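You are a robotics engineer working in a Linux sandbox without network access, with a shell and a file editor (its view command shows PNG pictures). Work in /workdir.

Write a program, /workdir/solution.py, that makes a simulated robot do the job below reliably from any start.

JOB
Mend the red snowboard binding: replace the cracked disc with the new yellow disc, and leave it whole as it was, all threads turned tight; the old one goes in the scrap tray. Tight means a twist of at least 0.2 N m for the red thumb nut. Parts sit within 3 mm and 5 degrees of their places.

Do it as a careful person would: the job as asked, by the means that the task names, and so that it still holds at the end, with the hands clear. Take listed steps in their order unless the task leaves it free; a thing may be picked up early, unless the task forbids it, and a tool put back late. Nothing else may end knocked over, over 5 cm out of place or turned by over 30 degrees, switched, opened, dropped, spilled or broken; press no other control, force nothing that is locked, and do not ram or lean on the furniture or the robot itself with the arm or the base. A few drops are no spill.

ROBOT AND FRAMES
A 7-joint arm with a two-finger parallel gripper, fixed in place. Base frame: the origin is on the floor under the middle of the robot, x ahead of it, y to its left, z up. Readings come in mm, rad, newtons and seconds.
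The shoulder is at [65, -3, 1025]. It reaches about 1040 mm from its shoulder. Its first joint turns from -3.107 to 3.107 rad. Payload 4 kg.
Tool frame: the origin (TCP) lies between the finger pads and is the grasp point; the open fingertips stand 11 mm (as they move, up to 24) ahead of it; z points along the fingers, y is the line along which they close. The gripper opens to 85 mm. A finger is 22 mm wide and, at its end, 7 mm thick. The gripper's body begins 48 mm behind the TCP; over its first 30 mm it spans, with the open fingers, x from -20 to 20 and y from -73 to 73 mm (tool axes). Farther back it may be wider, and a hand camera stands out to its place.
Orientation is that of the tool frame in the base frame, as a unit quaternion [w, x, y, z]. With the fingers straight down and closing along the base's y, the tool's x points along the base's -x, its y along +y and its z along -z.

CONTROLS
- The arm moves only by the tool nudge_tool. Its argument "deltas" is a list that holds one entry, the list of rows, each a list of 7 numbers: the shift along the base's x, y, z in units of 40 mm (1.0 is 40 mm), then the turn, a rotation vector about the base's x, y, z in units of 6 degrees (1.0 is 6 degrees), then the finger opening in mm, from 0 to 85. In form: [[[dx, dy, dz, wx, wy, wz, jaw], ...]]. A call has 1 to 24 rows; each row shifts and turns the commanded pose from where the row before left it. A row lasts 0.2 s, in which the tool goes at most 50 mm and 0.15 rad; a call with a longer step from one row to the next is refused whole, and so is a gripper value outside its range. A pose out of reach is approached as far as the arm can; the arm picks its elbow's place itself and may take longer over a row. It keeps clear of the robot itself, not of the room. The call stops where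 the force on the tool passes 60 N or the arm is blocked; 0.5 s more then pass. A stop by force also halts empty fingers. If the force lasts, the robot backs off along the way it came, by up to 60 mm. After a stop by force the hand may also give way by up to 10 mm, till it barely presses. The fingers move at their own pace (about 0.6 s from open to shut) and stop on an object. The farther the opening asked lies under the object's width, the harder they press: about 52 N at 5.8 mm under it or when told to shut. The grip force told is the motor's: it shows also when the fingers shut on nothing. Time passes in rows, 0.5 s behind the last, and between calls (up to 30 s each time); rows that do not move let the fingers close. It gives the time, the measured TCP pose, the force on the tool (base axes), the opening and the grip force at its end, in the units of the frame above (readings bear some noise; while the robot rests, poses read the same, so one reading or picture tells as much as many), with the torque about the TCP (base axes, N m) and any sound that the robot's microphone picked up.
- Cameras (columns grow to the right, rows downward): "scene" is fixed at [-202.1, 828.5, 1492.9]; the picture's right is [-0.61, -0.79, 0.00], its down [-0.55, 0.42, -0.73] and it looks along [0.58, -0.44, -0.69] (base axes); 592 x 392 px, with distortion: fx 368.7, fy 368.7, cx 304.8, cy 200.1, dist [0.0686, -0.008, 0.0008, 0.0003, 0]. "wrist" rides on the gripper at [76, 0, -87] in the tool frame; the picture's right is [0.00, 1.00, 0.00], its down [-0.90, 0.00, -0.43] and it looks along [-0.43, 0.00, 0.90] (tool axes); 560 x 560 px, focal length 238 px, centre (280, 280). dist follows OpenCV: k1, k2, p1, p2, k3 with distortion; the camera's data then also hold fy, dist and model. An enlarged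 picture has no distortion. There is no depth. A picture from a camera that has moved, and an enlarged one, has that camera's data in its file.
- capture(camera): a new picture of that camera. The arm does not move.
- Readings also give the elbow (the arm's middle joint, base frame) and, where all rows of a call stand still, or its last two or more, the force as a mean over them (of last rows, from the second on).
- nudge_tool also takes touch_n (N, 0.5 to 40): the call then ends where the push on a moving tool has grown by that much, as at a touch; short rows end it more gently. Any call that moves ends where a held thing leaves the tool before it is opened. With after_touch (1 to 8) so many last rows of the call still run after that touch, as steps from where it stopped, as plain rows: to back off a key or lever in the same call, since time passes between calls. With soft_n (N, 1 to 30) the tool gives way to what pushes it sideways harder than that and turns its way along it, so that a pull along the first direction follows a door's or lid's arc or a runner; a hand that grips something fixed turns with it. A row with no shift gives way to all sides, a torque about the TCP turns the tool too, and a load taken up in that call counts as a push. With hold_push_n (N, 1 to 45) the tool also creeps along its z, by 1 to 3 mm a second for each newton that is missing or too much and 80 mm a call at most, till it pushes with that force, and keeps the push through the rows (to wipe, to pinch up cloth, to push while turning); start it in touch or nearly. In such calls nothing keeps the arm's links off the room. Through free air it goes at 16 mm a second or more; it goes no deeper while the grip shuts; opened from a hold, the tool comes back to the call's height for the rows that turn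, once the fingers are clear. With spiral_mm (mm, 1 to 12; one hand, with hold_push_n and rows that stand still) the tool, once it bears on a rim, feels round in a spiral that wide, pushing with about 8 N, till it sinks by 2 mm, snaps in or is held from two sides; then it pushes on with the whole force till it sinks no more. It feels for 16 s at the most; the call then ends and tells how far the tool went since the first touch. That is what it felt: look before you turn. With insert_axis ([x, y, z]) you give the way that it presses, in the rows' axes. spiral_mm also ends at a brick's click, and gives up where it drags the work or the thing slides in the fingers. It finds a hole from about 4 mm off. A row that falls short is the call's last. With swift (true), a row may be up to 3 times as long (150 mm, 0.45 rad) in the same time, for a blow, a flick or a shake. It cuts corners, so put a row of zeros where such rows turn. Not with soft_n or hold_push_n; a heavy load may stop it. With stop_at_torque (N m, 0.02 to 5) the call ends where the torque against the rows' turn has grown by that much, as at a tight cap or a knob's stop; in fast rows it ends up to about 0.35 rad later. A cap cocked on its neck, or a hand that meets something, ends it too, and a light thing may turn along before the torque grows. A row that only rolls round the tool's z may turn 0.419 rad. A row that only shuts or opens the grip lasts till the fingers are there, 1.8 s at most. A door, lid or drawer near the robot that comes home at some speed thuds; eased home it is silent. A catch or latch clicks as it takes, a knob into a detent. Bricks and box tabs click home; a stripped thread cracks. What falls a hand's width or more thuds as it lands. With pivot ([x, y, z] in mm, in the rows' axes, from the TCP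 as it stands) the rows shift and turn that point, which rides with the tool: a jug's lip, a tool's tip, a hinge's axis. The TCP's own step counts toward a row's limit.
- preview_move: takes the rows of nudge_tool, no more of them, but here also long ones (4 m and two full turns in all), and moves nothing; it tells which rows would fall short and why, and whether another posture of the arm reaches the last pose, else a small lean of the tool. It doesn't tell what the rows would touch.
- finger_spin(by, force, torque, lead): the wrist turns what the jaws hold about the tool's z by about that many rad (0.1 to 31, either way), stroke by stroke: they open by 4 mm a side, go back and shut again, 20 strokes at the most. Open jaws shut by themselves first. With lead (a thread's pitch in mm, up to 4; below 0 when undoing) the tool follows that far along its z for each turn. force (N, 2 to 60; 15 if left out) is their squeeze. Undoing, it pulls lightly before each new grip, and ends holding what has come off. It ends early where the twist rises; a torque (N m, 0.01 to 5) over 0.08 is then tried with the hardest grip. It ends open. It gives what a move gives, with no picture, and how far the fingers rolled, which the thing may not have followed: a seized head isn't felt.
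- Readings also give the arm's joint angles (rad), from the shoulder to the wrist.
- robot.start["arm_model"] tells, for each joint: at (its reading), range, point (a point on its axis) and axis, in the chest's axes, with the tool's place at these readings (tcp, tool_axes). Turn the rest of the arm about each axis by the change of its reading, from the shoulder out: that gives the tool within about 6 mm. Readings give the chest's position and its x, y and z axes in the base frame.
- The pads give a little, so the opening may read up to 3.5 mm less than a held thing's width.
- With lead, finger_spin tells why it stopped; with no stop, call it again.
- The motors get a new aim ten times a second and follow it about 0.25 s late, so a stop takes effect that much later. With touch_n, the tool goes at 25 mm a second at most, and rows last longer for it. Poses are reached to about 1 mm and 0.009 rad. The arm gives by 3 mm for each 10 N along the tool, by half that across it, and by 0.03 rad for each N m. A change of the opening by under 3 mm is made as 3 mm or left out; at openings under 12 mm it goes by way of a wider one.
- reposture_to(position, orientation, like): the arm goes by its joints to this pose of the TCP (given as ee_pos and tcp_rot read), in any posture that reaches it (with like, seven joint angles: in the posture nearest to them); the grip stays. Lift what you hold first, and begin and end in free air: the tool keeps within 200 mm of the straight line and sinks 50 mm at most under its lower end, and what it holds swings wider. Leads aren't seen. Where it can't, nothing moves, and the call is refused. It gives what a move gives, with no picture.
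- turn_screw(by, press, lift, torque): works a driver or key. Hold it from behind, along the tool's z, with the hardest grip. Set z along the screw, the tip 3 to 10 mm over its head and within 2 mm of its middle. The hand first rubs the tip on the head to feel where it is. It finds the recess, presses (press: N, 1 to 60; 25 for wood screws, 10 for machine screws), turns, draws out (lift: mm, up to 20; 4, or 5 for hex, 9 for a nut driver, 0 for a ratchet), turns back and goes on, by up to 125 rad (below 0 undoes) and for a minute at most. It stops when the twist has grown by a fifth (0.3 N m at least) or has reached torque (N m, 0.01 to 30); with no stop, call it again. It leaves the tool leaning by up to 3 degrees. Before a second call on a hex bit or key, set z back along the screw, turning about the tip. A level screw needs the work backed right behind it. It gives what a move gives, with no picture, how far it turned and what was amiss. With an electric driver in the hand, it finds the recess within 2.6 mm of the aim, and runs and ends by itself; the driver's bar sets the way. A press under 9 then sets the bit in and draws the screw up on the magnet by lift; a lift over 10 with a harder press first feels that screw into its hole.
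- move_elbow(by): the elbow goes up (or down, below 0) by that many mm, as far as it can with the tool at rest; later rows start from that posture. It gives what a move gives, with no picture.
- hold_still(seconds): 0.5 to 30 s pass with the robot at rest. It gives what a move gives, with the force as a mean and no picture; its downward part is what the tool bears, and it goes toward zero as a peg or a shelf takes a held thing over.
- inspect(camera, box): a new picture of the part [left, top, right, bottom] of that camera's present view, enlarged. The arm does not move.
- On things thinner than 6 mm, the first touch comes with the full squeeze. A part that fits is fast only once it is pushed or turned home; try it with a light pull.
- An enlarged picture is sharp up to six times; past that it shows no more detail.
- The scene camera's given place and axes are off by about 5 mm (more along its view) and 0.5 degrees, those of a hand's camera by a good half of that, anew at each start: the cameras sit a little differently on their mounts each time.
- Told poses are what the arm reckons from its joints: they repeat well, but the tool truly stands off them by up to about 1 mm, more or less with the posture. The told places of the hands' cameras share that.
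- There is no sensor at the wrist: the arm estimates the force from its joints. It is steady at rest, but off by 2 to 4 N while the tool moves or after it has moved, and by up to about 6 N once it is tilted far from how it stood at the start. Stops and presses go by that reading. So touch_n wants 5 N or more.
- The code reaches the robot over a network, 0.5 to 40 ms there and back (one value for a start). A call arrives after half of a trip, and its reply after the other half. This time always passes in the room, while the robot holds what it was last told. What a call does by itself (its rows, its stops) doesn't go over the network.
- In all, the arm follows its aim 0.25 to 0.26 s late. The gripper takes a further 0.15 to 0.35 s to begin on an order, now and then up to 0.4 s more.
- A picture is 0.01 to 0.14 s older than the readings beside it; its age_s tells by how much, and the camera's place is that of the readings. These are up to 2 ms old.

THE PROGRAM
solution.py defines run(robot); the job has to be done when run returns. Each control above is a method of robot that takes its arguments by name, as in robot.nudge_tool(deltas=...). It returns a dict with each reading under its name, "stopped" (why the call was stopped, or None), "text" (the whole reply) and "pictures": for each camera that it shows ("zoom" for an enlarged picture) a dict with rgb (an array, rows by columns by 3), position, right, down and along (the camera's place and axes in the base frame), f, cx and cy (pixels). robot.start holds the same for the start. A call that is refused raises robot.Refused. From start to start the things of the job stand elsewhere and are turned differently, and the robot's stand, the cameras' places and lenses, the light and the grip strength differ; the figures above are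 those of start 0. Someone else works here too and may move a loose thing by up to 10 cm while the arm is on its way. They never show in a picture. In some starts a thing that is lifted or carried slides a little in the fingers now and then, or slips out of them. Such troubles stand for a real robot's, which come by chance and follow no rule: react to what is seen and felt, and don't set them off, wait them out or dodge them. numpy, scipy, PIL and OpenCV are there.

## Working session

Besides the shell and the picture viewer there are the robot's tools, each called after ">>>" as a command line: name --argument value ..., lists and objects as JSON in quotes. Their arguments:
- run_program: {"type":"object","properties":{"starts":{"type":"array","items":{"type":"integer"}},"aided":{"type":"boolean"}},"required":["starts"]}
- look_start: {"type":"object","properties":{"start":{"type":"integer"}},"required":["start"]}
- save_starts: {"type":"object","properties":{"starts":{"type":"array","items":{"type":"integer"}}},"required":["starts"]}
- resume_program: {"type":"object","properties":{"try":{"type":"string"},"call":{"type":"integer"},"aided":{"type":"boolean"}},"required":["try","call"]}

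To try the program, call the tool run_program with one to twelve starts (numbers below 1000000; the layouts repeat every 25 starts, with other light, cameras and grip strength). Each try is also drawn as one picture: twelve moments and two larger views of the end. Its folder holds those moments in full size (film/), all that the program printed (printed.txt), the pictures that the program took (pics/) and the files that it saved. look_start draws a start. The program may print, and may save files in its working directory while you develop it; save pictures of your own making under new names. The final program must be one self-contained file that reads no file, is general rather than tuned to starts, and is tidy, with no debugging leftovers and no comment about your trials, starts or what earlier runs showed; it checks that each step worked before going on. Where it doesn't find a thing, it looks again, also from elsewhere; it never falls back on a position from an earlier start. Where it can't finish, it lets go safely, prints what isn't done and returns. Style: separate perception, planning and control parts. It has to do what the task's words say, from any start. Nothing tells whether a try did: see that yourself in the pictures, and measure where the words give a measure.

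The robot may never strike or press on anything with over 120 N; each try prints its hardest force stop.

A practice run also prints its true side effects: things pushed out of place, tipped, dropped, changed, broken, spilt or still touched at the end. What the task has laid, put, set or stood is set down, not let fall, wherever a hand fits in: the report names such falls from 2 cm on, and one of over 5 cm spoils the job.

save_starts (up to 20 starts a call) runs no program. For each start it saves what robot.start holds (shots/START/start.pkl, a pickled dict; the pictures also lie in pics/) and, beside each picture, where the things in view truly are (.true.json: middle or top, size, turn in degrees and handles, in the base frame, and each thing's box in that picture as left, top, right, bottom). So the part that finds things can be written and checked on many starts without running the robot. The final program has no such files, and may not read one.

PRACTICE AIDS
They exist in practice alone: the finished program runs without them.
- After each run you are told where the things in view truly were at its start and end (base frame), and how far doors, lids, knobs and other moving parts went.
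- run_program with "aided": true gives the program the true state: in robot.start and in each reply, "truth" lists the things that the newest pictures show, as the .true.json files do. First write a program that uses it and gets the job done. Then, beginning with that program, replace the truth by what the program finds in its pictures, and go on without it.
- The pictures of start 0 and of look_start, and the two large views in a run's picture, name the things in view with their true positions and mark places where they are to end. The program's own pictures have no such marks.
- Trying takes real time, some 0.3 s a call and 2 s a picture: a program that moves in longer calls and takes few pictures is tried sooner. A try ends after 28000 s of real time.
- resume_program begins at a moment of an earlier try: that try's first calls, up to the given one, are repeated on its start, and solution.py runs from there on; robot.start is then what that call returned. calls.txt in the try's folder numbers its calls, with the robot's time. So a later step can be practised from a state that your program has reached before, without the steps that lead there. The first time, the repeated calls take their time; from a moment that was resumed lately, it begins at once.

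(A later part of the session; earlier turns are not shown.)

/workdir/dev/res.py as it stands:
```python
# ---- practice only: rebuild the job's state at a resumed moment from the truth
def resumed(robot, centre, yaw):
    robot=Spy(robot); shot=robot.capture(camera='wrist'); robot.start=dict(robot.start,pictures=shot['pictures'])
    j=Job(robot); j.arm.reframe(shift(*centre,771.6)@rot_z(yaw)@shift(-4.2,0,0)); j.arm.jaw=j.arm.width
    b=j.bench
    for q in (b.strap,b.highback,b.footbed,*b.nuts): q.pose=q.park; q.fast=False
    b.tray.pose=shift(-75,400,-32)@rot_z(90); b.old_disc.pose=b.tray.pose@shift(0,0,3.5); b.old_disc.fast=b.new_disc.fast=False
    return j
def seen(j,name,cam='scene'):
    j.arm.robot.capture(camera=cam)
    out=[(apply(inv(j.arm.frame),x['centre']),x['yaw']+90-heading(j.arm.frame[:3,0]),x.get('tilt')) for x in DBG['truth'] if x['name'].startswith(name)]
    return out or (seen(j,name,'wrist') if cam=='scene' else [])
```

```bash
cd /workdir; ls; ls dev src bak; wc -l src/*.py; cat dev/mk.sh; cat dev/mkr.py
```

```text
bak
dev
pics
runs
shots
solution.py
src
start0
bak:
solution_027.py
solution_038_clean.py
src_018
src_019
src_022
src_023
src_026
src_027
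src_035
src_036
src_038
src_pre020
src_pre022
src_pre023

dev:
X0.npy
ba.py
brief.sh
core.py
dbg.py
e1.py
e2.py
e3.py
e4.py
e5.py
e6.py
e7.py
e8.py
e9.py
ed.py
exp.py
fitshape.py
inject.py
lay.py
layouts.py
lib.py
lib_old.py
meas.py
mk.sh
mki.py
mkr.py
mont.py
p1.py
p2.py
p3.py
q.py
res.py
shape.pkl
shapes.py
t1.py
t10.py
t11.py
t12.py
t13.py
t14.py
t15.py
t16.py
t17.py
t18.py
t19.py
t2.py
t20.py
t21.py
t22.py
t23.py
t24.py
t25.py
t26.py
t27.py
t28.py
t29.py
t3.py
t30.py
t31.py
t32.py
t33.py
t34.py
t35.py
t36.py
t37.py
t38.py
t4.py
t5.py
t6.py
t7.py
t8.py
t9.py
track.py
x1.py

src:
a_head.py
b_mesh.py
c_parts.py
cc_grips.py
d_vision.py
e_eyes.py
f_plan.py
g_arm.py
h_job.py
   131 src/a_head.py
    92 src/b_mesh.py
   126 src/c_parts.py
   203 src/cc_grips.py
   301 src/d_vision.py
   148 src/e_eyes.py
   327 src/f_plan.py
   165 src/g_arm.py
   599 src/h_job.py
  2092 total
#!/bin/bash
# mk.sh [files] : sources + given dev files -> solution.py
cd /workdir; python3 - "$@" <<'P'
import sys,glob
t='\n\n'.join(open(f).read().strip('\n')+'\n' for f in sorted(glob.glob('src/*.py'))+sys.argv[1:])
open('solution.py','w').write(t); compile(t,'solution.py','exec')
P
# mkr.py dump.pkl "setup code" first-step-prefix [stop-prefix]: resume harness with the calibration and beliefs of a dump
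import sys,pickle,os,numpy as np
d=pickle.load(open(sys.argv[1],'rb')); v=d['views'][-1]
L=lambda a:None if a is None else np.array(a).tolist()
D=dict(frame=L(d['frame']),mount=L(np.linalg.inv(v['tool'])@v['pose']),balance=L(v['balance']),poses=[L(p) for n,p in d['parts']])
open('/tmp/res.py','w').write(f'''
D={D!r}
def run(robot):
    robot=Spy(robot); shot=robot.capture(camera='wrist'); robot.start=dict(robot.start,pictures=shot['pictures'])
    j=Job(robot); j.arm.reframe(np.array(D['frame'])); j.arm.jaw=j.arm.width; b=j.bench
    j.eyes.mount=np.array(D['mount']); j.eyes.balance=np.array(D['balance'])
    for p,q in zip(b.parts,D['poses']):
        p.pose=None if q is None else np.array(q); p.fast=q is not None and within(p.pose,p.home,3,200) and p not in (b.new_disc,b.tray)
    b.baseplate.sighting=(HOME,HOME)
    steps=list(j.steps()); names=[n for n,_ in steps]
    first=[i for i,n in enumerate(names) if n.startswith({sys.argv[3].split("#")[0]!r})][{int((sys.argv[3]+"#0").split("#")[1])}]
    try:
        {sys.argv[2]}
        for n,step in steps[first:]:
            if {(sys.argv[4] if len(sys.argv)>4 else "")!r} and n.startswith({(sys.argv[4] if len(sys.argv)>4 else "")!r}): break
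            say('STEP',n); step()
        print('done')
    except Trouble as e: print('trouble',e)
    except Exception: traceback.print_exc()
''')
os.system('/workdir/dev/mk.sh dev/dbg.py /tmp/res.py')
```

```bash
cd /workdir; cat src/h_job.py
```

```text
# ================================================================ control: looking, holding and carrying

BENCH_LEVEL = 770.0     # a first guess; the pictures and a touch tell the true height
LOOKOUTS = [(60, 380), (130, 170), (0, 0), (130, -180), (-110, -180), (-110, 170), (100, 560), (0, -400)]
STRAIGHT_ON = [(0, -5), (0, -20), (0, 10), (40, 25), (-40, 25)]
FROM_ASIDE = np.array([(sign * side, pitch) for side, pitch in (
    (55, -20), (55, 15), (100, -20), (40, 25), (10, -30), (100, 20), (55, -38), (55, 38), (10, 10)
) for sign in (1, -1)])


def on_table(points):
    return (points[..., 0] > -200) & (points[..., 0] < 340) & (points[..., 1] > -500) & (points[..., 1] < 650)


class Worker:
    """Finds parts, takes them, carries them and sets them down, and deals with what goes wrong in that."""

    def __init__(self, robot):
        self.arm, self.bench = Arm(robot), Bench()
        self.reach, self.eyes = self.arm.reach, Eyes(self.arm)
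        self.planner = Planner(self.bench, self.reach)
        self.load = self.grip = self.hold = self.source = None

    # ---------------------------------------------------------------- moving

    def go(self, goal, jaw=None):
        """Take the tool to a pose, over whatever lies between; an empty hand opens to `jaw` on the way."""
        if jaw is not None and not self.load:
            self.arm.jaw = jaw
        if self.arm.is_tangled or not self.arm.can_travel(self.way_to(goal)):
            self.arm.travel(self.way_to(self.reach.haven(self.arm.aim)), 25)
            self.arm.untangle()
        self.arm.travel(self.way_to(goal), 25 if self.load else 36)
        self.follow()
        if not within(self.arm.tool, goal, 10, 6):
            self.arm.aim = self.arm.tool
            raise OutOfReach("the arm does not get where it has to go")

    def way_to(self, goal):
        jaws = self.arm.width, self.arm.width if self.load else self.arm.jaw
        return self.planner.way(self.arm.aim, goal, jaws, self.load, self.hold)

    def follow(self):
        """Check that the load is still in the fingers, and note where that puts it."""
        if self.load:
            self.load.pose = self.arm.tool @ inv(self.hold)
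            if self.arm.width < max(self.grip.width - 12, 2.5):
                raise Slipped

    def face(self, point, distance, angles=STRAIGHT_ON):
        """Aim the hand camera at a point, if the arm can."""
        for tool in self.planner.viewpoints(self.eyes.mount, np.array(point, float), distance, angles, self.load):
            with suppress(OutOfReach):
                self.go(tool, 85)
                return True
        return False

    def touch(self, point, doubt):
        """How far over a point the surface lies, felt with the shut fingers from `doubt` above."""
        tool = raised(hand_pose(point, lean_and_facing(self.arm.aim)[1]), tip_reach(0))
        self.go(raised(tool, doubt), 0)
        for _ in range(3):
            self.arm.feel(raised(tool, -0.55 * doubt))
            height = self.arm.tool[2, 3] - tool[2, 3]
            if height < doubt / 2:
                break
        self.arm.move(raised(self.arm.tool, 30))
        return height

    # ---------------------------------------------------------------- the first look

    def survey(self):
        """Find the binding, make it the frame of all that follows, and calibrate the hand camera on it."""
        whole = joined([(part.mesh, part.pose) for part in self.bench.binding])
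        self.arm.reframe(self.spot_binding(whole))
        self.arm.travel([raised(self.arm.aim, max(260 - self.arm.aim[2, 3], 0))], 36)
        side, views = np.sign(self.reach.twist(self.arm.aim)) or 1, []
        for turn, distance, pitch in ((100 * side, 280, -5), (0, 240, -20), (-100 * side, 260, -5)):
            if not self.face((0, 0, 40), distance, [(turn, pitch), (turn, -5), (0.7 * turn, 5)]):
                raise Trouble("the binding is out of reach")
            views.append(self.eyes.wrist(whole.points, 12 if views else 50))
            if len(views) == 1:
                self.reframe(recognise(views, whole, RED, [], whole.middle, [rot_z(yaw) for yaw in (-8, 0, 8)],
                                       [30, 30, 30, 0.05, 0.05, 9])[0], views)
        self.calibrate(whole, views, 0, 20)
        self.calibrate(whole, views, self.touch((0, -120, 0), 40), 0.01)
        self.eyes.balance = grey_balance(views, [(whole, HOME)])

    def spot_binding(self, whole):
        """The binding's rough pose, from the scene camera or else from a sweep of the hand camera."""
        def in_reach(points):
            return np.linalg.norm(points[..., :2] - self.reach.post[:2], axis=-1) < 900

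        pose = find_binding(self.eyes.scene(), whole, BENCH_LEVEL, in_reach)
        first = self.reach.outward(self.arm.tool[:3, 3])
        for swing in (0, 25, 50, 25, 0, -25, -50):
            if pose is not None:
                return pose
            point = apply(shift(*self.reach.post[:2]) @ rot_z(first + swing), (560, 0, BENCH_LEVEL))
            self.arm.travel(list(self.reach.viewpoints(self.eyes.mount, point, 450, [(0, 10), (0, -5)]))[:1], 36)
            pose = find_binding(self.eyes.wrist(), whole, BENCH_LEVEL, in_reach)
        raise Trouble("the red binding is nowhere to be seen")

    def reframe(self, frame, views):
        self.arm.reframe(frame)
        for view in views:
            view.pose, view.tool = inv(frame) @ view.pose, inv(frame) @ view.tool

    def calibrate(self, whole, views, level, doubt):
        pose, agreement, correction = fit(views, whole, shift(0, 0, level), [], [20, 20, doubt, 0.05, 0.05, 5], 10,
                                          pivot=shift(0, 0, level), camera_spread=MOUNT_ERROR)
        if agreement < SURE:
            raise Trouble("the red binding does not look as it should")
        self.eyes.mount = self.eyes.mount @ correction
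        self.reframe(shift(*pose[:3, 3]) @ rot_z(heading(pose[:3, 0])), views)

    # ---------------------------------------------------------------- finding parts

    def confirm(self, part):
        """Look from here whether a part lies about where it was; if so, note its exact pose."""
        view, others = self.eyes.wrist(apply(part.pose, part.mesh.points), 20), self.bench.bodies(part)
        pose, agreement, _ = fit([view], part.mesh, part.pose, others, ON_LEVEL, min(part.mesh.radius / 3, 9))
        if agreement > SURE:
            part.note(pose, part.pose)
        return agreement > SURE

    def look_at(self, part):
        return self.face(part.middle, 170 + part.mesh.radius) and self.confirm(part)

    def locate(self, part):
        """Look at a part where it should be, and search for it if it is not there."""
        if not self.look_at(part):
            self.search(part)

    def sweep(self, part):
        """Look over the table, first where a part was last; yields the spots that have its colour."""
        last, tried = np.array(LOOKOUTS[0]) if part.pose is None else part.middle[:2], []
        part.pose, part.fast = None, False
        for place in [None] * bool(self.load) + [last] + sorted(LOOKOUTS, key=lambda place: length(last - place)):
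            if place is None or self.face((*place, 0), 360):
                view, others = self.eyes.wrist(), self.bench.bodies()
                points = [first_met(view, others, point)
                          for point in spots(view, part.mesh, part.material, others, -10, on_table)]
                for point in sorted(points, key=lambda point: length(point[:2] - last) // 220):
                    if all(length(point - other) > 15 for other in tried):
                        tried.append(point)
                        yield point

    def find_tray(self):
        tray = self.bench.tray
        for point in self.sweep(tray):
            view = self.eyes.wrist([point], 1.5 * tray.mesh.radius)
            pose, agreement = recognise([view], tray.mesh, PALE, self.bench.bodies(), point, yaws(180),
                                        ON_LEVEL, TABLE + tray.mesh.middle[2])
            if agreement > SURE and on_table(pose[:3, 3]):
                tray.pose = pose
                return
        raise Trouble("the scrap tray is nowhere to be found")

    def search(self, part):
        """Find a part anew; if it is not to be seen, take away what may hide it."""
        last = HOME if part.pose is None else part.pose
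        while not any(self.examine(part, point) for point in self.sweep(part)):
            part.pose = last
            if self.load or not self.make_room(part):
                raise Trouble(f"the {part.name} is nowhere to be found")
        part.note(part.pose, last)

    def examine(self, part, point):
        """Look at a spot from two sides and see whether the part lies there."""
        views, angles = [], FROM_ASIDE * (-1 if self.reach.twist(self.arm.aim) < 0 else 1, 1)
        for tool in self.planner.two_viewpoints(self.eyes.mount, point, 190 + part.mesh.radius, angles, self.load):
            with suppress(OutOfReach):
                self.go(tool, 85)
                views.append(self.eyes.wrist([point], 1.3 * part.mesh.radius + 20))
        if not views:
            return False
        pose, agreement = identify(views, part.mesh, part.material, self.bench.bodies(), point)
        part.pose = pose if agreement > SURE else None
        return agreement > SURE

    def sight_load(self):
        """See how the load sits in the fingers now; returns whether it was seen there."""
        part, error = self.load, HOME
        if part.sighting and within(part.sighting[0], self.hold, 15, 12):
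            error = part.sighting[1]
        view = self.eyes.wrist(apply(part.pose, part.mesh.points))
        self.follow()
        pose, agreement = find_in_hand(view, part.mesh, part.pose @ error, self.bench.bodies(part))
        if agreement > SURE_IN_HAND:
            self.hold = error @ inv(pose) @ view.tool
            self.follow()
        return agreement > SURE_IN_HAND

    def learn_sighting(self):
        """While the load still sits in its place, see how far a fit from this side is off."""
        part = self.load
        view = self.eyes.wrist(apply(part.pose, part.mesh.points))
        pose, agreement = find_in_hand(view, part.mesh, part.pose, self.bench.bodies(part))
        if agreement > SURE_IN_HAND:
            part.sighting = self.hold, inv(part.pose) @ pose

    # ---------------------------------------------------------------- taking and setting down

    def take(self, part, transfer):
        """Shut the fingers on a part; False if it is not where the transfer was planned for."""
        grip, planned = transfer.grip, part.pose
        self.go(backed(part.pose @ grip.pose, STAND_OFF), grip.opening)
        if not part.fast:
            if not self.confirm(part):
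                self.search(part)
            if not within(part.pose, planned, 8, 8, grip.pose[:3, 3]):
                return False
            self.go(backed(part.pose @ grip.pose, STAND_OFF), grip.opening)
        tool = part.pose @ grip.pose
        self.arm.settle(backed(tool, 35))
        if self.arm.feel(tool, 9) < 3 or self.arm.feel(tool, 12) < 3:
            self.arm.set_jaw(0)
            self.arm.rest()
            if abs(self.arm.width - grip.width) < 4 and self.arm.width > 2.5:
                self.load, self.grip, self.hold, self.source = part, grip, inv(part.pose) @ self.arm.tool, part.pose
                return True
        self.let_go(grip.opening)
        part.mistrust(grip)
        self.search(part)
        return False

    def let_go(self, opening):
        self.load = None
        self.arm.ease()
        self.arm.set_jaw(opening)
        self.arm.move(backed(self.arm.aim, STAND_OFF), 15)

    def hover(self, goal, height):
        """Hold the load exactly over a goal, however it may have slid on the way."""
        self.go(raised(goal, height + self.load.slack - 3) @ self.hold)
        for _ in range(4):
            self.sight_load()
            if within(self.load.pose, raised(goal, height), 0.6, 0.5, self.load.mesh.middle):
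                break
            if self.arm.feel(raised(goal, height) @ self.hold, 10) < 3:
                self.arm.settle(raised(goal, height) @ self.hold)
            self.follow()

    def set_down(self, goal):
        """Lower the load till it stands and let go; returns whether it stays so."""
        part = self.load
        self.go(raised(goal, part.slack + 3) @ self.hold)
        self.sight_load()
        for _ in range(3):
            self.arm.feel(raised(goal, 8) @ self.hold, 10)
            for _ in range(2):
                if self.arm.feel(raised(goal, -6) @ self.hold, 6) < 9:
                    break
            self.follow()
            self.sight_load()
            if part.is_at(raised(goal, min(part.height_over(goal), 0)), 3.5):
                part.pose = goal
                break
        self.let_go(self.grip.opening)
        if not self.confirm(part):
            self.locate(part)
        return within(part.pose, goal, 12, 12, part.mesh.middle)

    def lower_into(self, goal):
        """Feel the load into what takes it; returns whether it went in."""
        for _ in range(2):
            gap = self.arm.feel(raised(goal, -5) @ self.hold) - 5
            if gap < 3.5:
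                break
        if gap > 3.5:
            self.arm.rest(5, hold_push_n=10, spiral_mm=3.5, insert_axis=[0, 0, -1])
            self.arm.ease()
        self.follow()
        return self.load.height_over(goal) < 3.5

    def click_home(self, goal):
        """Press the load into its place; returns whether it clicked."""
        part = self.load
        for yaw in (0, 0, 1.5, -1.5, 0):
            self.hover(about(apply(goal, part.mesh.middle), rot_z(yaw)) @ goal, part.entry + 4)
            self.arm.sounds.clear()
            if self.lower_into(goal) and self.arm.press():
                part.pose, part.fast = goal, True
                self.let_go(self.grip.opening)
                return True
            self.arm.move(raised(self.arm.tool, part.entry + 6), 5)
        return self.put_aside()

    def carry_on(self, goals):
        """The goal to which the load can be brought most easily as it is held now, or None."""
        grip = self.grip._replace(pose=self.hold)
        transfer = self.planner.transfer(self.load, self.load.pose, goals, [grip], held=True)
        return transfer and transfer.goal

    def put_aside(self):
        """Set the load down in a free place, or else where it was taken from."""
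        goal = self.carry_on(self.planner.stands(self.load))
        self.set_down(self.source if goal is None else goal)
        return False

    def bring(self, part, goals, finish, free=None):
        """Take a part, `free` it and do `finish` with it at one of the goals; begin anew as often as that fails."""
        for _ in range(10):
            direct = self.planner.transfer(part, part.pose, goals, part.grips)
            transfer = direct or self.planner.stopover(part, goals)
            if (transfer is None or self.planner.would_hook(part)) and self.make_room(part):
                continue
            if transfer is None:
                self.drag(part)
                continue
            try:
                if self.take(part, transfer) and (free or self.lift)(part):
                    if (finish if direct else self.set_down)(transfer.goal) and direct:
                        return
            except Slipped:
                part.pose = self.arm.tool @ inv(self.hold)
                self.let_go(self.grip.opening)
                self.search(part)
            except OutOfReach:
                part.mistrust(transfer.grip)
                if self.load:
                    self.put_aside()
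        raise Trouble(f"the {part.name} could not be brought to its place")

    def make_room(self, part):
        """Move away the nearest loose part that may be in the way; returns whether there was one."""
        for other in self.bench.neighbours(part):
            away = self.planner.refuges(other, part)
            if self.planner.transfer(other, other.pose, away, other.grips):
                self.bring(other, away, self.set_down)
                return True
        return False

    def drag(self, part):
        """Press the shut fingers on a part that the hand cannot take, and draw it to where it can."""
        self.locate(part)
        pull = None if part.fast else self.planner.pull(part)
        if pull is None:
            raise Trouble(f"the {part.name} lies where the hand cannot take it")
        tool, slide = pull
        self.go(backed(tool, STAND_OFF), 0)
        self.arm.settle(raised(tool, 6))
        if self.arm.feel(raised(tool, -5), 5) > 2:
            self.arm.move(raised(self.arm.tool, -2.3))
            self.arm.move(slide @ self.arm.aim, 5, touch_n=20)
            part.pose = slide @ part.pose
        self.arm.move(raised(self.arm.aim, 10))
        self.locate(part)

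    def lift(self, part):
        """Draw the load straight up out of whatever holds it; returns whether it came."""
        if part.fast:
            self.learn_sighting()
        start, rise, pace = self.arm.aim, 12, 6
        if part.is_over_home():
            rise, pace = max(max(part.entry + 4, 19) - part.height_over(part.home), rise), 3
        self.arm.sounds.clear()
        self.arm.move(raised(start, rise), pace)
        self.follow()
        risen = self.arm.tool[2, 3] > start[2, 3] + rise - 5
        if risen and (self.sight_load() or self.arm.heard("pop") or not part.fast):
            part.fast = False
            return True
        self.arm.ease()
        self.arm.feel(start)
        part.pose = start @ inv(self.hold)
        self.let_go(self.grip.opening)
        self.locate(part)
        return False

    def give_up(self):
        """Set down what is in the fingers and take the hand away."""
        try:
            if self.load:
                self.put_aside()
        except (Trouble, Slipped):
            if self.load:
                self.let_go(self.grip.opening)
        self.arm.move(raised(self.arm.tool, max(220 - self.arm.tool[2, 3], 0)), touch_n=15)


# ================================================================ control: the job

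NUT_TORQUE = 0.35
NUT_GRIP = 26.0     # height of the TCP over the underside of a nut that is turned
ROLLING_LIFT = 13.0


class Job(Worker):
    """The steps of the repair."""

    def steps(self):
        bench = self.bench
        clipped = [bench.strap, bench.highback, bench.footbed]
        yield "find the binding", self.survey
        yield "find the scrap tray", self.find_tray
        yield "find the yellow disc", partial(self.search, bench.new_disc)
        for part in clipped:
            yield f"take off the {part.name}", partial(self.bring, part, [part.park], self.set_down)
        yield "note how the baseplate lies", self.note_baseplate
        for nut in bench.nuts:
            yield "take off a thumb nut", partial(self.bring, nut, [nut.park], self.set_down, self.unscrew)
        yield "put the cracked disc in the scrap tray", self.scrap_old_disc
        yield "keep the baseplate in its place", self.straighten_baseplate
        yield "fit the yellow disc", partial(self.bring, bench.new_disc, [HOME, rot_z(180)], self.seat)
        yield "keep the baseplate straight", self.straighten_baseplate
        for nut in bench.nuts:
            homes = [nut.home @ turn for turn in yaws(360, 30)]
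            yield "tighten a thumb nut", partial(self.bring, nut, homes, self.screw_on, self.unscrew)
        yield "see how the baseplate lies", self.measure_baseplate
        for part in reversed(clipped):
            yield f"click the {part.name} home", partial(self.refit, part)
        yield "check the mended binding", self.check

    # ---------------------------------------------------------------- the baseplate, which is loose without the nuts

    def note_baseplate(self):
        """See how far a fit of the baseplate is off while it is still clamped."""
        plate = self.bench.baseplate
        self.locate(plate)
        plate.sighting, plate.pose = (HOME, plate.pose), HOME

    def measure_baseplate(self):
        plate = self.bench.baseplate
        self.locate(plate)
        plate.pose = plate.pose @ inv(plate.sighting[1])

    def straighten_baseplate(self):
        plate = self.bench.baseplate
        for _ in range(3):
            self.measure_baseplate()
            if within(plate.pose, HOME, 1.3, 2):
                return
            plate.fast = True
            self.bring(plate, [HOME], self.slide_to, lambda _: True)

    def slide_to(self, goal):
        self.arm.feel(goal @ self.hold, 15)
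        self.follow()
        self.let_go(self.grip.opening)
        return True

    # ---------------------------------------------------------------- the nuts

    def unscrew(self, nut):
        """Turn the nut in the fingers off its stud, if it is on one, and lift it."""
        if nut.is_over_home():
            self.hold = hand_pose((0, 0, NUT_GRIP), 0)
            for stroke in range(14):
                if stroke:
                    self.regrip(-WIDEST_TWIST)
                self.arm.roll_to(WIDEST_TWIST, 0.9)
                if (stroke > 4 or not nut.fast) and not self.arm.is_held_down():
                    break
            self.follow()
            nut.fast = False
        return self.lift(nut)

    def regrip(self, twist, point=None):
        """Open, roll back, and shut on the nut again, there or with the TCP at `point`."""
        self.arm.set_jaw(34)
        if point is not None:
            self.arm.settle(hand_pose(point, lean_and_facing(self.arm.aim)[1]))
        self.arm.roll_to(twist)
        self.arm.set_jaw(0)

    def start_thread(self, goal):
        """Set the nut on its stud and give it one stroke; returns whether the thread has taken it."""
        nut = self.load
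        goal = goal @ rot_z(self.reach.outward(goal[:3, 3]) + WIDEST_TWIST - lean_and_facing(goal @ self.hold)[1])
        self.hover(goal, nut.entry + 5)
        for _ in range(2):
            if self.arm.feel(raised(goal, nut.entry - 3) @ self.hold, 6) < 6:
                break
        start = raised(self.arm.aim, -1.5)
        self.arm.send([about(goal[:3, 3], rot_z(-angle)) @ start for angle in np.arange(0, 2 * WIDEST_TWIST + 1, 8)])
        return self.arm.is_held_down()

    def turn_over(self):
        """Set the nut down, roll it onto its edge and, with a new grip, on to its other face."""
        nut = self.load
        self.locate(self.bench.footbed)
        place = self.planner.rolling_place(nut)
        goal = None if place is None else self.carry_on([place @ turn for turn in yaws(360, 30)])
        if goal is None:
            self.put_aside()
        elif self.set_down(goal):
            place = shift(*(nut.pose - place)[:2, 3]) @ place
            for height in (NUT_HEIGHT / 2, NUT_RADIUS):
                self.roll_nut([place @ grip.pose for grip in rolling_grips(height, ROLLING_LIFT)])
            self.arm.move(backed(self.arm.aim, STAND_OFF))
            self.locate(nut)

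    def roll_nut(self, swing):
        """Take the nut that lies under the first pose, swing it, and swing back with the open fingers round it."""
        if not within(self.arm.aim, swing[0], 3, 2):
            self.go(swing[0], 34)
        self.arm.settle(swing[0])
        self.arm.feel(raised(swing[0], -ROLLING_LIFT), 9)
        self.arm.set_jaw(0)
        self.arm.move(swing[0], 5)
        self.arm.send(swing)
        self.arm.settle(swing[-1])
        self.arm.feel(raised(swing[-1], -ROLLING_LIFT - 2), 6)
        self.arm.set_jaw(34)
        self.arm.move(swing[-1], 5)
        self.arm.send(swing[::-1])

    def screw_on(self, goal):
        """Run the nut down its stud and tighten it; returns whether it got tight at the bottom."""
        nut = self.load
        if not any(self.start_thread(goal) for _ in range(3)):
            self.turn_over()        # its faces look alike, but only one takes the thread
            return False
        for stroke in range(6):
            self.regrip(WIDEST_TWIST, None if stroke else apply(goal, (0, 0, nut.entry - 0.5 + NUT_GRIP)))
            if self.arm.roll_to(-WIDEST_TWIST, -0.9, stop_at_torque=0.3):
                break
        tight = self.arm.tighten(NUT_TORQUE)
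        nut.pose = goal
        self.let_go(self.grip.opening)
        nut.fast = tight and self.touch(apply(goal, (0, 0, NUT_HEIGHT)), 12) < 2
        if not nut.fast:
            self.locate(nut)
        return nut.fast

    # ---------------------------------------------------------------- the discs

    def scrap_old_disc(self):
        tray, disc = self.bench.tray, self.bench.old_disc
        for _ in range(4):
            self.bring(disc, self.tray_places(), self.lay_in_tray)
            if not self.confirm(tray):
                self.find_tray()
            if length(disc.middle - tray.middle) < 32:
                return
        raise Trouble("the cracked disc does not stay in the scrap tray")

    def tray_places(self):
        return [self.bench.tray.pose @ shift(0, 0, 3.5) @ turn for turn in yaws(360, 30)]

    def lay_in_tray(self, goal):
        """Bring the load over the tray, follow the tray if it has been moved, and set the load down."""
        tray = self.bench.tray
        for _ in range(3):
            self.go(raised(goal, 38) @ self.hold)
            if not self.confirm(tray):
                self.find_tray()
            if length((tray.pose - goal)[:2, 3]) < 5:
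                self.set_down(goal)
                return True
            goal = self.carry_on(self.tray_places())
            if goal is None:
                break
        self.put_aside()
        return True

    def seat(self, goal):
        """Put the disc over the studs; returns whether it lies flat in the baseplate."""
        disc = self.load
        for _ in range(4):
            self.hover(goal, disc.entry + 4)
            if self.lower_into(goal):
                disc.pose = goal
                self.let_go(self.grip.opening)
                if not self.look_at(disc):
                    self.search(disc)
                seated = within(disc.pose, goal, 2.5, 4)
                disc.pose = goal if seated else disc.pose
                return seated
            self.arm.move(raised(self.arm.tool, 15))
        return self.put_aside()

    # ---------------------------------------------------------------- the parts that click in

    def refit(self, part):
        part.home = self.bench.baseplate.pose
        self.bring(part, [part.home], self.click_home)

    def check(self):
        """See that all stands as it should, with the hand well clear of it."""
        bench = self.bench
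        for part in (bench.strap, bench.highback, bench.footbed):
            if not (self.look_at(part) and within(part.pose, HOME, 3, 5, part.mesh.middle)):
                raise Trouble(f"the {part.name} is not seen in its place")


def run(robot):
    job = Job(robot)
    steps = list(job.steps())
    for done, (_, step) in enumerate(steps):
        try:
            step()
        except (Trouble, robot.Refused) as trouble:
            job.give_up()
            print(f"Stopped: {trouble}. Not done: " + "; ".join(name for name, _ in steps[done:]) + ".")
            return
    print("The binding is mended and the cracked disc lies in the scrap tray.")
```

```bash
cd /workdir; cat src/a_head.py src/b_mesh.py src/c_parts.py
```

```text
"""Replace the cracked disc of the red snowboard binding by the yellow one.

Lengths are in mm, angles in degrees, poses are 4 x 4 matrices.  The bench frame has its origin
on the board's top under the middle of the disc, x toward the heel, y toward the nose and z up.
Each part is modelled in that frame as it sits in the whole binding, so "in place" is the identity.
"""
from collections import namedtuple
from contextlib import suppress
from functools import cached_property, lru_cache, partial

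import cv2
import numpy as np
from scipy.interpolate import CubicSpline
from scipy.spatial import cKDTree
from scipy.spatial.transform import Rotation


class Trouble(Exception):
    """A step did not work and could not be put right."""


class OutOfReach(Trouble):
    """The arm did not get to a pose."""


class Slipped(Exception):
    """The part is no longer in the fingers."""


# ================================================================ geometry

HOME = np.eye(4)


def ranked(costs, things):
    return sorted(zip(costs, things), key=lambda pair: pair[0])


def shift(x=0.0, y=0.0, z=0.0):
    pose = np.eye(4)
    pose[:3, 3] = x, y, z
    return pose


def spin(vector):
    """Rotation by a rotation vector given in degrees."""
    pose = np.eye(4)
    pose[:3, :3] = cv2.Rodrigues(np.radians(np.array(vector, float)))[0]
    return pose


def rot_x(angle):
    return spin((angle, 0, 0))


def rot_y(angle):
    return spin((0, angle, 0))


def rot_z(angle):
    return spin((0, 0, angle))


def yaws(period, step=15):
    return [rot_z(yaw) for yaw in range(0, period, step)]


def all_turns(count=72, step=24):
    """Turns spread evenly over all the ways in which a thing can lie."""
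    return [rot_z(yaw) @ rot_y(np.degrees(np.arccos(1 - (2 * k + 1) / count))) @ rot_z(137.5 * k)
            for k in range(count) for yaw in range(0, 360, step)]


def screw(values):
    """The pose made of a shift and a rotation vector, six numbers in all."""
    return shift(*values[:3]) @ spin(values[3:])


def inv(pose):
    return np.linalg.inv(pose)


def apply(pose, points):
    return np.asarray(points, float) @ pose[:3, :3].T + pose[:3, 3]


def about(point, turn):
    """The rotation `turn` made about a point."""
    return shift(*point) @ turn @ shift(*-np.asarray(point, float))


def rotvec(pose):
    return Rotation.from_matrix(pose[:3, :3]).as_rotvec(degrees=True)


def length(vector):
    return float(np.linalg.norm(vector))


def unit(vectors):
    vectors = np.asarray(vectors, float)
    return vectors / np.maximum(np.linalg.norm(vectors, axis=-1, keepdims=True), 1e-9)


def heading(vector):
    return float(np.degrees(np.arctan2(vector[1], vector[0])))


def tilt_of(pose):
    return float(np.degrees(np.arccos(np.clip(pose[2, 2], -1, 1))))


def wrap(angle, period=360):
    return (angle + period / 2) % period - period / 2


def raised(pose, height):
    return shift(0, 0, height) @ pose


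def backed(tool, distance):
    return tool @ shift(0, 0, -distance)


def apart(first, second, point=(0, 0, 0)):
    """How far two poses differ: in mm at a point of theirs, and in degrees."""
    return length(apply(first, point) - apply(second, point)), length(rotvec(first @ inv(second)))


def within(first, second, distance, angle, point=(0, 0, 0)):
    return bool(np.all(np.less(apart(first, second, point), (distance, angle))))
# ================================================================ shapes of the parts

OPEN_AIR, RED, YELLOW, BEIGE, PALE, DARK, GREY, METAL, SLOT, DECK, SUN, HAND = range(12)


class Mesh:
    """Closed triangle surfaces with a material for each triangle, and their edges."""

    def __init__(self, solids):
        self.solids = solids
        points, faces, materials = [], [], []
        count = 0
        for solid_points, solid_faces, material in solids:
            points.append(solid_points)
            faces.append(solid_faces + count)
            materials.append(np.full(len(solid_faces), material))
            count += len(solid_points)
        self.points = np.vstack(points)
        self.faces = np.vstack(faces)
        self.materials = np.concatenate(materials)
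        sides = np.sort(self.faces[:, [0, 1, 1, 2, 2, 0]].reshape(-1, 2), axis=1)
        order = np.lexsort(sides.T)
        self.edges = sides[order[::2]]
        self.edge_faces = order.reshape(-1, 2) // 3
        self.middle = (self.points.min(0) + self.points.max(0)) / 2
        self.radius = float(np.linalg.norm(self.points - self.middle, axis=1).max())

    @cached_property
    def cloud(self):
        """Points all over the surface, about 3 mm apart."""
        points = []
        for a, b, c in self.points[self.faces[self.materials != SUN]]:
            u, v = (np.linspace(0, 1, int(length(side) / 2.5) + 2) for side in (b - a, c - a))
            u, v = np.meshgrid(u, v)
            points += [a + np.outer(u[u + v <= 1], b - a) + np.outer(v[u + v <= 1], c - a),
                       np.linspace(b, c, int(length(c - b) / 2.5) + 2)]
        points = np.vstack(points)
        cells = np.round(points / 2.5).astype(np.int64) @ (1, 1 << 12, 1 << 24)
        return points[np.unique(cells, return_index=True)[1]]


def joined(bodies):
    """One mesh made of several placed ones."""
    return Mesh([(apply(pose, points), faces, material)
                 for mesh, pose in bodies for points, faces, material in mesh.solids])


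def loft(rings, material):
    """The solid through a series of convex rings with equally many corners."""
    rings = np.asarray(rings, float)
    count, corners = rings.shape[:2]
    index = np.arange(count * corners).reshape(count, corners)
    after = np.roll(index, -1, axis=1)
    faces = [np.stack([index[:-1], after[:-1], after[1:]], -1).reshape(-1, 3),
             np.stack([index[:-1], after[1:], index[1:]], -1).reshape(-1, 3)]
    for k in range(1, corners - 1):
        faces.append([index[0, [0, k + 1, k]], index[-1, [0, k, k + 1]]])
    faces = np.vstack(faces)
    points = rings.reshape(-1, 3)
    if np.linalg.det(points[faces]).sum() < 0:
        faces = faces[:, ::-1]
    return points, faces, material


def prism(outline, bottom, top, material, pose=np.eye(4)):
    return loft([apply(pose, [(x, y, z) for x, y in outline]) for z in (bottom, top)], material)


def block(x, y, half_x, half_y, bottom, top, material, pose=np.eye(4)):
    outline = [(x + i * half_x, y + j * half_y) for i, j in ((-1, -1), (1, -1), (1, 1), (-1, 1))]
    return prism(outline, bottom, top, material, pose)


def turned(x, profile, material, steps=6):
    """A round solid with an upright axis; the profile lists heights and radii."""
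    return loft([[(u, v, z) for u, v in circle(x, radius, steps)] for z, radius in profile], material)


def rounded(x, y, half_x, half_y, radius, steps=6):
    """Outline of a rectangle with round corners."""
    outline = []
    for quarter, (i, j) in enumerate(((1, 1), (-1, 1), (-1, -1), (1, -1))):
        for angle in np.radians(90 * quarter + 90 * (np.arange(steps) + 0.5) / steps):
            outline.append((x + i * (half_x - radius) + radius * np.cos(angle),
                            y + j * (half_y - radius) + radius * np.sin(angle)))
    return outline


def circle(x, radius, steps=6):
    return rounded(x, 0, radius, radius, radius, steps)


def mirrored(rows):
    """A series of points from the plane y = 0 outward, completed by its mirror image."""
    rows = np.array(rows, float)
    return np.vstack([rows[:0:-1] * np.where(np.arange(rows.shape[1]) == 1, -1, 1), rows])


TABLE, BOARD_SIDE = -32.0, 97.0
STRAP_X, HIGHBACK_X, SOCKET_Y = -34.8, 39.3, 62.5
FLANGE_BOTTOM, FLANGE_TOP, BAR_TOP, FOOTBED_TOP = 5.3, 7.7, 17.0, 33.9
STUD_X, NUT_RADIUS, NUT_HEIGHT, PITCH = 25.0, 12.1, 10.0, 1.0
WALL = 3.9
HIGHBACK_FOOT = mirrored([(90.4, 0, 35.5), (89.4, 12.7, 35.5), (86.7, 25.8, 35.5), (81.8, 37.8, 35.5),
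                          (75.7, 47.9, 35.5), (68.2, 55.7, 35.5), (58.8, 61.8, 35.5), (46.8, 64.2, 35.5)])
HIGHBACK_RIM = mirrored([(106.4, 0, 136.6), (105.2, 12.7, 136.6), (101.8, 24.7, 136.2), (94.5, 36.7, 128.4),
                         (83.9, 47.1, 105.9), (68.4, 57.4, 67.8), (62.4, 60.5, 58.2), (45.8, 64.7, 55.8)])


def tabs(x):
    return [block(x, side * SOCKET_Y, 8.8, 1.8, 18.2, 44.2, DARK) for side in (-1, 1)]


def baseplate_mesh():
    solids = [prism(rounded(4.2, 0, 90.4, 52.3, 21.2, 4), 0, 5, DARK)]
    for side in (-1, 1):
        solids.append(block(2.2, side * 53.8, 61.5, 5.7, 5, 17, DARK))
        for x in (STRAP_X, HIGHBACK_X):
            solids += [block(x, side * SOCKET_Y, 13.8, 6.3, 17.8, 32.8, RED),
                       block(x, side * SOCKET_Y, 9.7, 2.6, 31.8, 32.85, SLOT),
                       block(x, side * SOCKET_Y, 13.8, 6.3, 5, 17.8, DARK)]
    for x in (-64.2, 68.2):
        solids.append(turned(x, ((5, 4), (10.6, 4), (14, 1.9)), RED, 3))
    return Mesh(solids)


def highback_mesh():
    foot, rim = HIGHBACK_FOOT, HIGHBACK_RIM
    out = WALL * unit(np.cross(np.gradient(foot, axis=0), (0, 0, 1)))
    cushion = block(-2.05, 0, 2.05, 15.2, 0, 58.3, GREY, shift(92.3, 0, 74.3) @ rot_y(9.2))
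    return Mesh([loft(np.stack([foot, rim, rim - out, foot - out], 1), RED), cushion] + tabs(HIGHBACK_X))


def strap_mesh():
    """An arch whose knots give its half width, its outer face and its thickness."""
    knots = mirrored([(21.8, 0, 94.3, 9.1), (21, 16.5, 92.6, 8.8), (18.7, 31.8, 87.7, 7.9), (15.7, 44.4, 80.4, 6.8),
                      (12.4, 54.8, 70.7, 5.6), (9.5, 61.9, 57.5, 4.3), (8.7, 64.3, 44.3, 3.6)])
    edge, thickness = np.hsplit(CubicSpline(np.arange(13), knots)(np.linspace(0, 12, 25)), [3])
    half, arch = edge * (1, 0, 0), edge * (0, 1, 1) + (STRAP_X, 0, 0)
    inward = thickness * unit(np.cross(np.gradient(arch, axis=0), (1, 0, 0)))
    band = loft(np.stack([arch - half, arch + half, arch + half + inward, arch - half + inward], 1), RED)
    buckles = [block(0, 0, 6.8, 11.3, -2.3, 2.3, METAL, shift(STRAP_X, side * 55.9, 73.9) @ rot_x(-side * 49.1))
               for side in (-1, 1)]
    return Mesh([band] + buckles + tabs(STRAP_X))


def footbed_mesh():
    widths = [(-83.4, 23.6), (-69.4, 37.6), (-44.8, 37.7), (-14.5, 26.8), (30, 26.8), (59.1, 30.4), (82.2, 27.8),
              (92.8, 12.6)]
    sole = loft([[(x, -y, 28.9), (x, y, 28.9), (x, y, FOOTBED_TOP), (x, -y, FOOTBED_TOP)] for x, y in widths], GREY)
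    stripes = [block(x, 0, 1.6, 20.1, 33, 34, RED) for x in (-68.3, -60.3, -52.3, 51.8, 59.8)]
    return Mesh([sole, block(-67, 0, 13.6, 21.8, 5, 28.9, GREY), block(68.3, 0, 12.8, 21.7, 5, 28.9, GREY)] + stripes)


def disc_mesh(material):
    holes = [prism(circle(side * STUD_X, 3.4, 3), BAR_TOP - 1, BAR_TOP + 0.15, DARK) for side in (-1, 1)]
    return Mesh([prism(circle(0, 43.9, 10), FLANGE_BOTTOM, FLANGE_TOP, material),
                 prism(circle(0, 38), 0.5, FLANGE_BOTTOM, material),
                 prism(rounded(0, 0, 40.4, 15.3, 15.3), FLANGE_TOP, BAR_TOP + 0.1, material)] + holes)


def nut_mesh():
    bore = prism(circle(0, 3.2, 3), -0.05, NUT_HEIGHT + 0.05, SLOT)
    return Mesh([turned(0, ((0, 11.2), (1, NUT_RADIUS), (9, NUT_RADIUS), (NUT_HEIGHT, 11.7)), RED), bore])


def studs_mesh():
    return Mesh([prism(circle(side * STUD_X, 2.6, 3), 0, 23, METAL) for side in (-1, 1)])


def tray_mesh():
    """The tray with its walls drawn in, since only its brim makes a sharp outline."""
    foot, brim, lip, floor = (np.insert(rounded(0, 0, 75 - inset, 62.5 - inset, radius, 3), 2, z, axis=1)
                              for inset, radius, z in ((15, 4, 0), (0, 12, 23.5), (3, 9, 23.5), (14, 4, 4)))
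    sections = np.stack([foot, brim, lip, floor], 1)
    return Mesh([loft([foot, floor], PALE), loft(sections[:7], PALE), loft(sections[[6, 7, 8, 9, 10, 11, 0]], PALE)])


def bench_mesh():
    """The snowboard with its painted sun, its clamps and the blue binding."""
    nose = np.array([(0, 0, 98.5), (160, 0, 100), (345, 0, 110), (380, 5, 109), (410, 14, 98), (435, 24, 68),
                     (452, 36, 15)])
    sections = np.vstack([nose[:0:-1] * (-1, 1, 1), nose]) - (160, 0, 0)
    solids = [loft([[(-x, y, z - 10), (x, y, z - 10), (x, y, z), (-x, y, z)] for y, z, x in sections], DECK),
              prism(circle(0, 38), -1, 0.3, SUN, shift(44, 190, 3.5) @ rot_x(5.3))]
    for mesh in (baseplate_mesh(), footbed_mesh(), highback_mesh(), strap_mesh()):
        solids += [(points - (0, 320, 0), faces, DECK) for points, faces, _ in mesh.solids]
    return Mesh(solids + [block(x, y, 16, 18, TABLE, 12, DECK) for x in (-116, 116) for y in (141, -461)])


def ground(points):
    """The height of the board or the table under these points."""
    return np.where((np.abs(points[:, 0]) < BOARD_SIDE) & (points[:, 1] < 240), 0, TABLE)


def tip_reach(jaw):
    """How far the fingertips stand ahead of the TCP at this opening."""
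    return 11 + 57.15 * (np.sqrt(1 - (jaw / 114.3 - 0.094) ** 2) - 0.76)


@lru_cache(maxsize=None)
def hand_mesh(jaw, spare=0):
    """The gripper at this opening in the tool frame, with some mm to spare all round."""
    y, z = jaw / 2, tip_reach(jaw)
    solids = [block(0, 0, 23 + spare, 39 + spare, -100, spare - 48, HAND)]
    links = [(z - 10 + 4 * spare, 8, y + 6, y + 9 + 3 * spare), (z - 28, 14, y + 5, y + 21),
             (z - 38, 20, y + 4, y + 32), (-62, 20, min(y + 4, 5), max(y + 34, 60)), (-100, 20, 5, 73)]
    for side in (-1, 1):
        solids.append(block(0, side * (y + 3.5 + spare / 2), 11 + spare, 3.5 + spare, z - 38, z + spare, HAND))
        solids.append(loft([[(i * (x + spare), side * edge, h) for i, edge in
                             ((-1, inner), (1, inner), (1, outer + 2 * spare), (-1, outer + 2 * spare))]
                            for h, x, inner, outer in links], HAND))
    return Mesh(solids)


def wrist_mesh():
    """The camera and the arm's last links, in the tool frame."""
    return Mesh([block(50, 0, 50, 46, -130, -72, HAND), prism(circle(0, 50, 3), -360, -80, HAND)])
```

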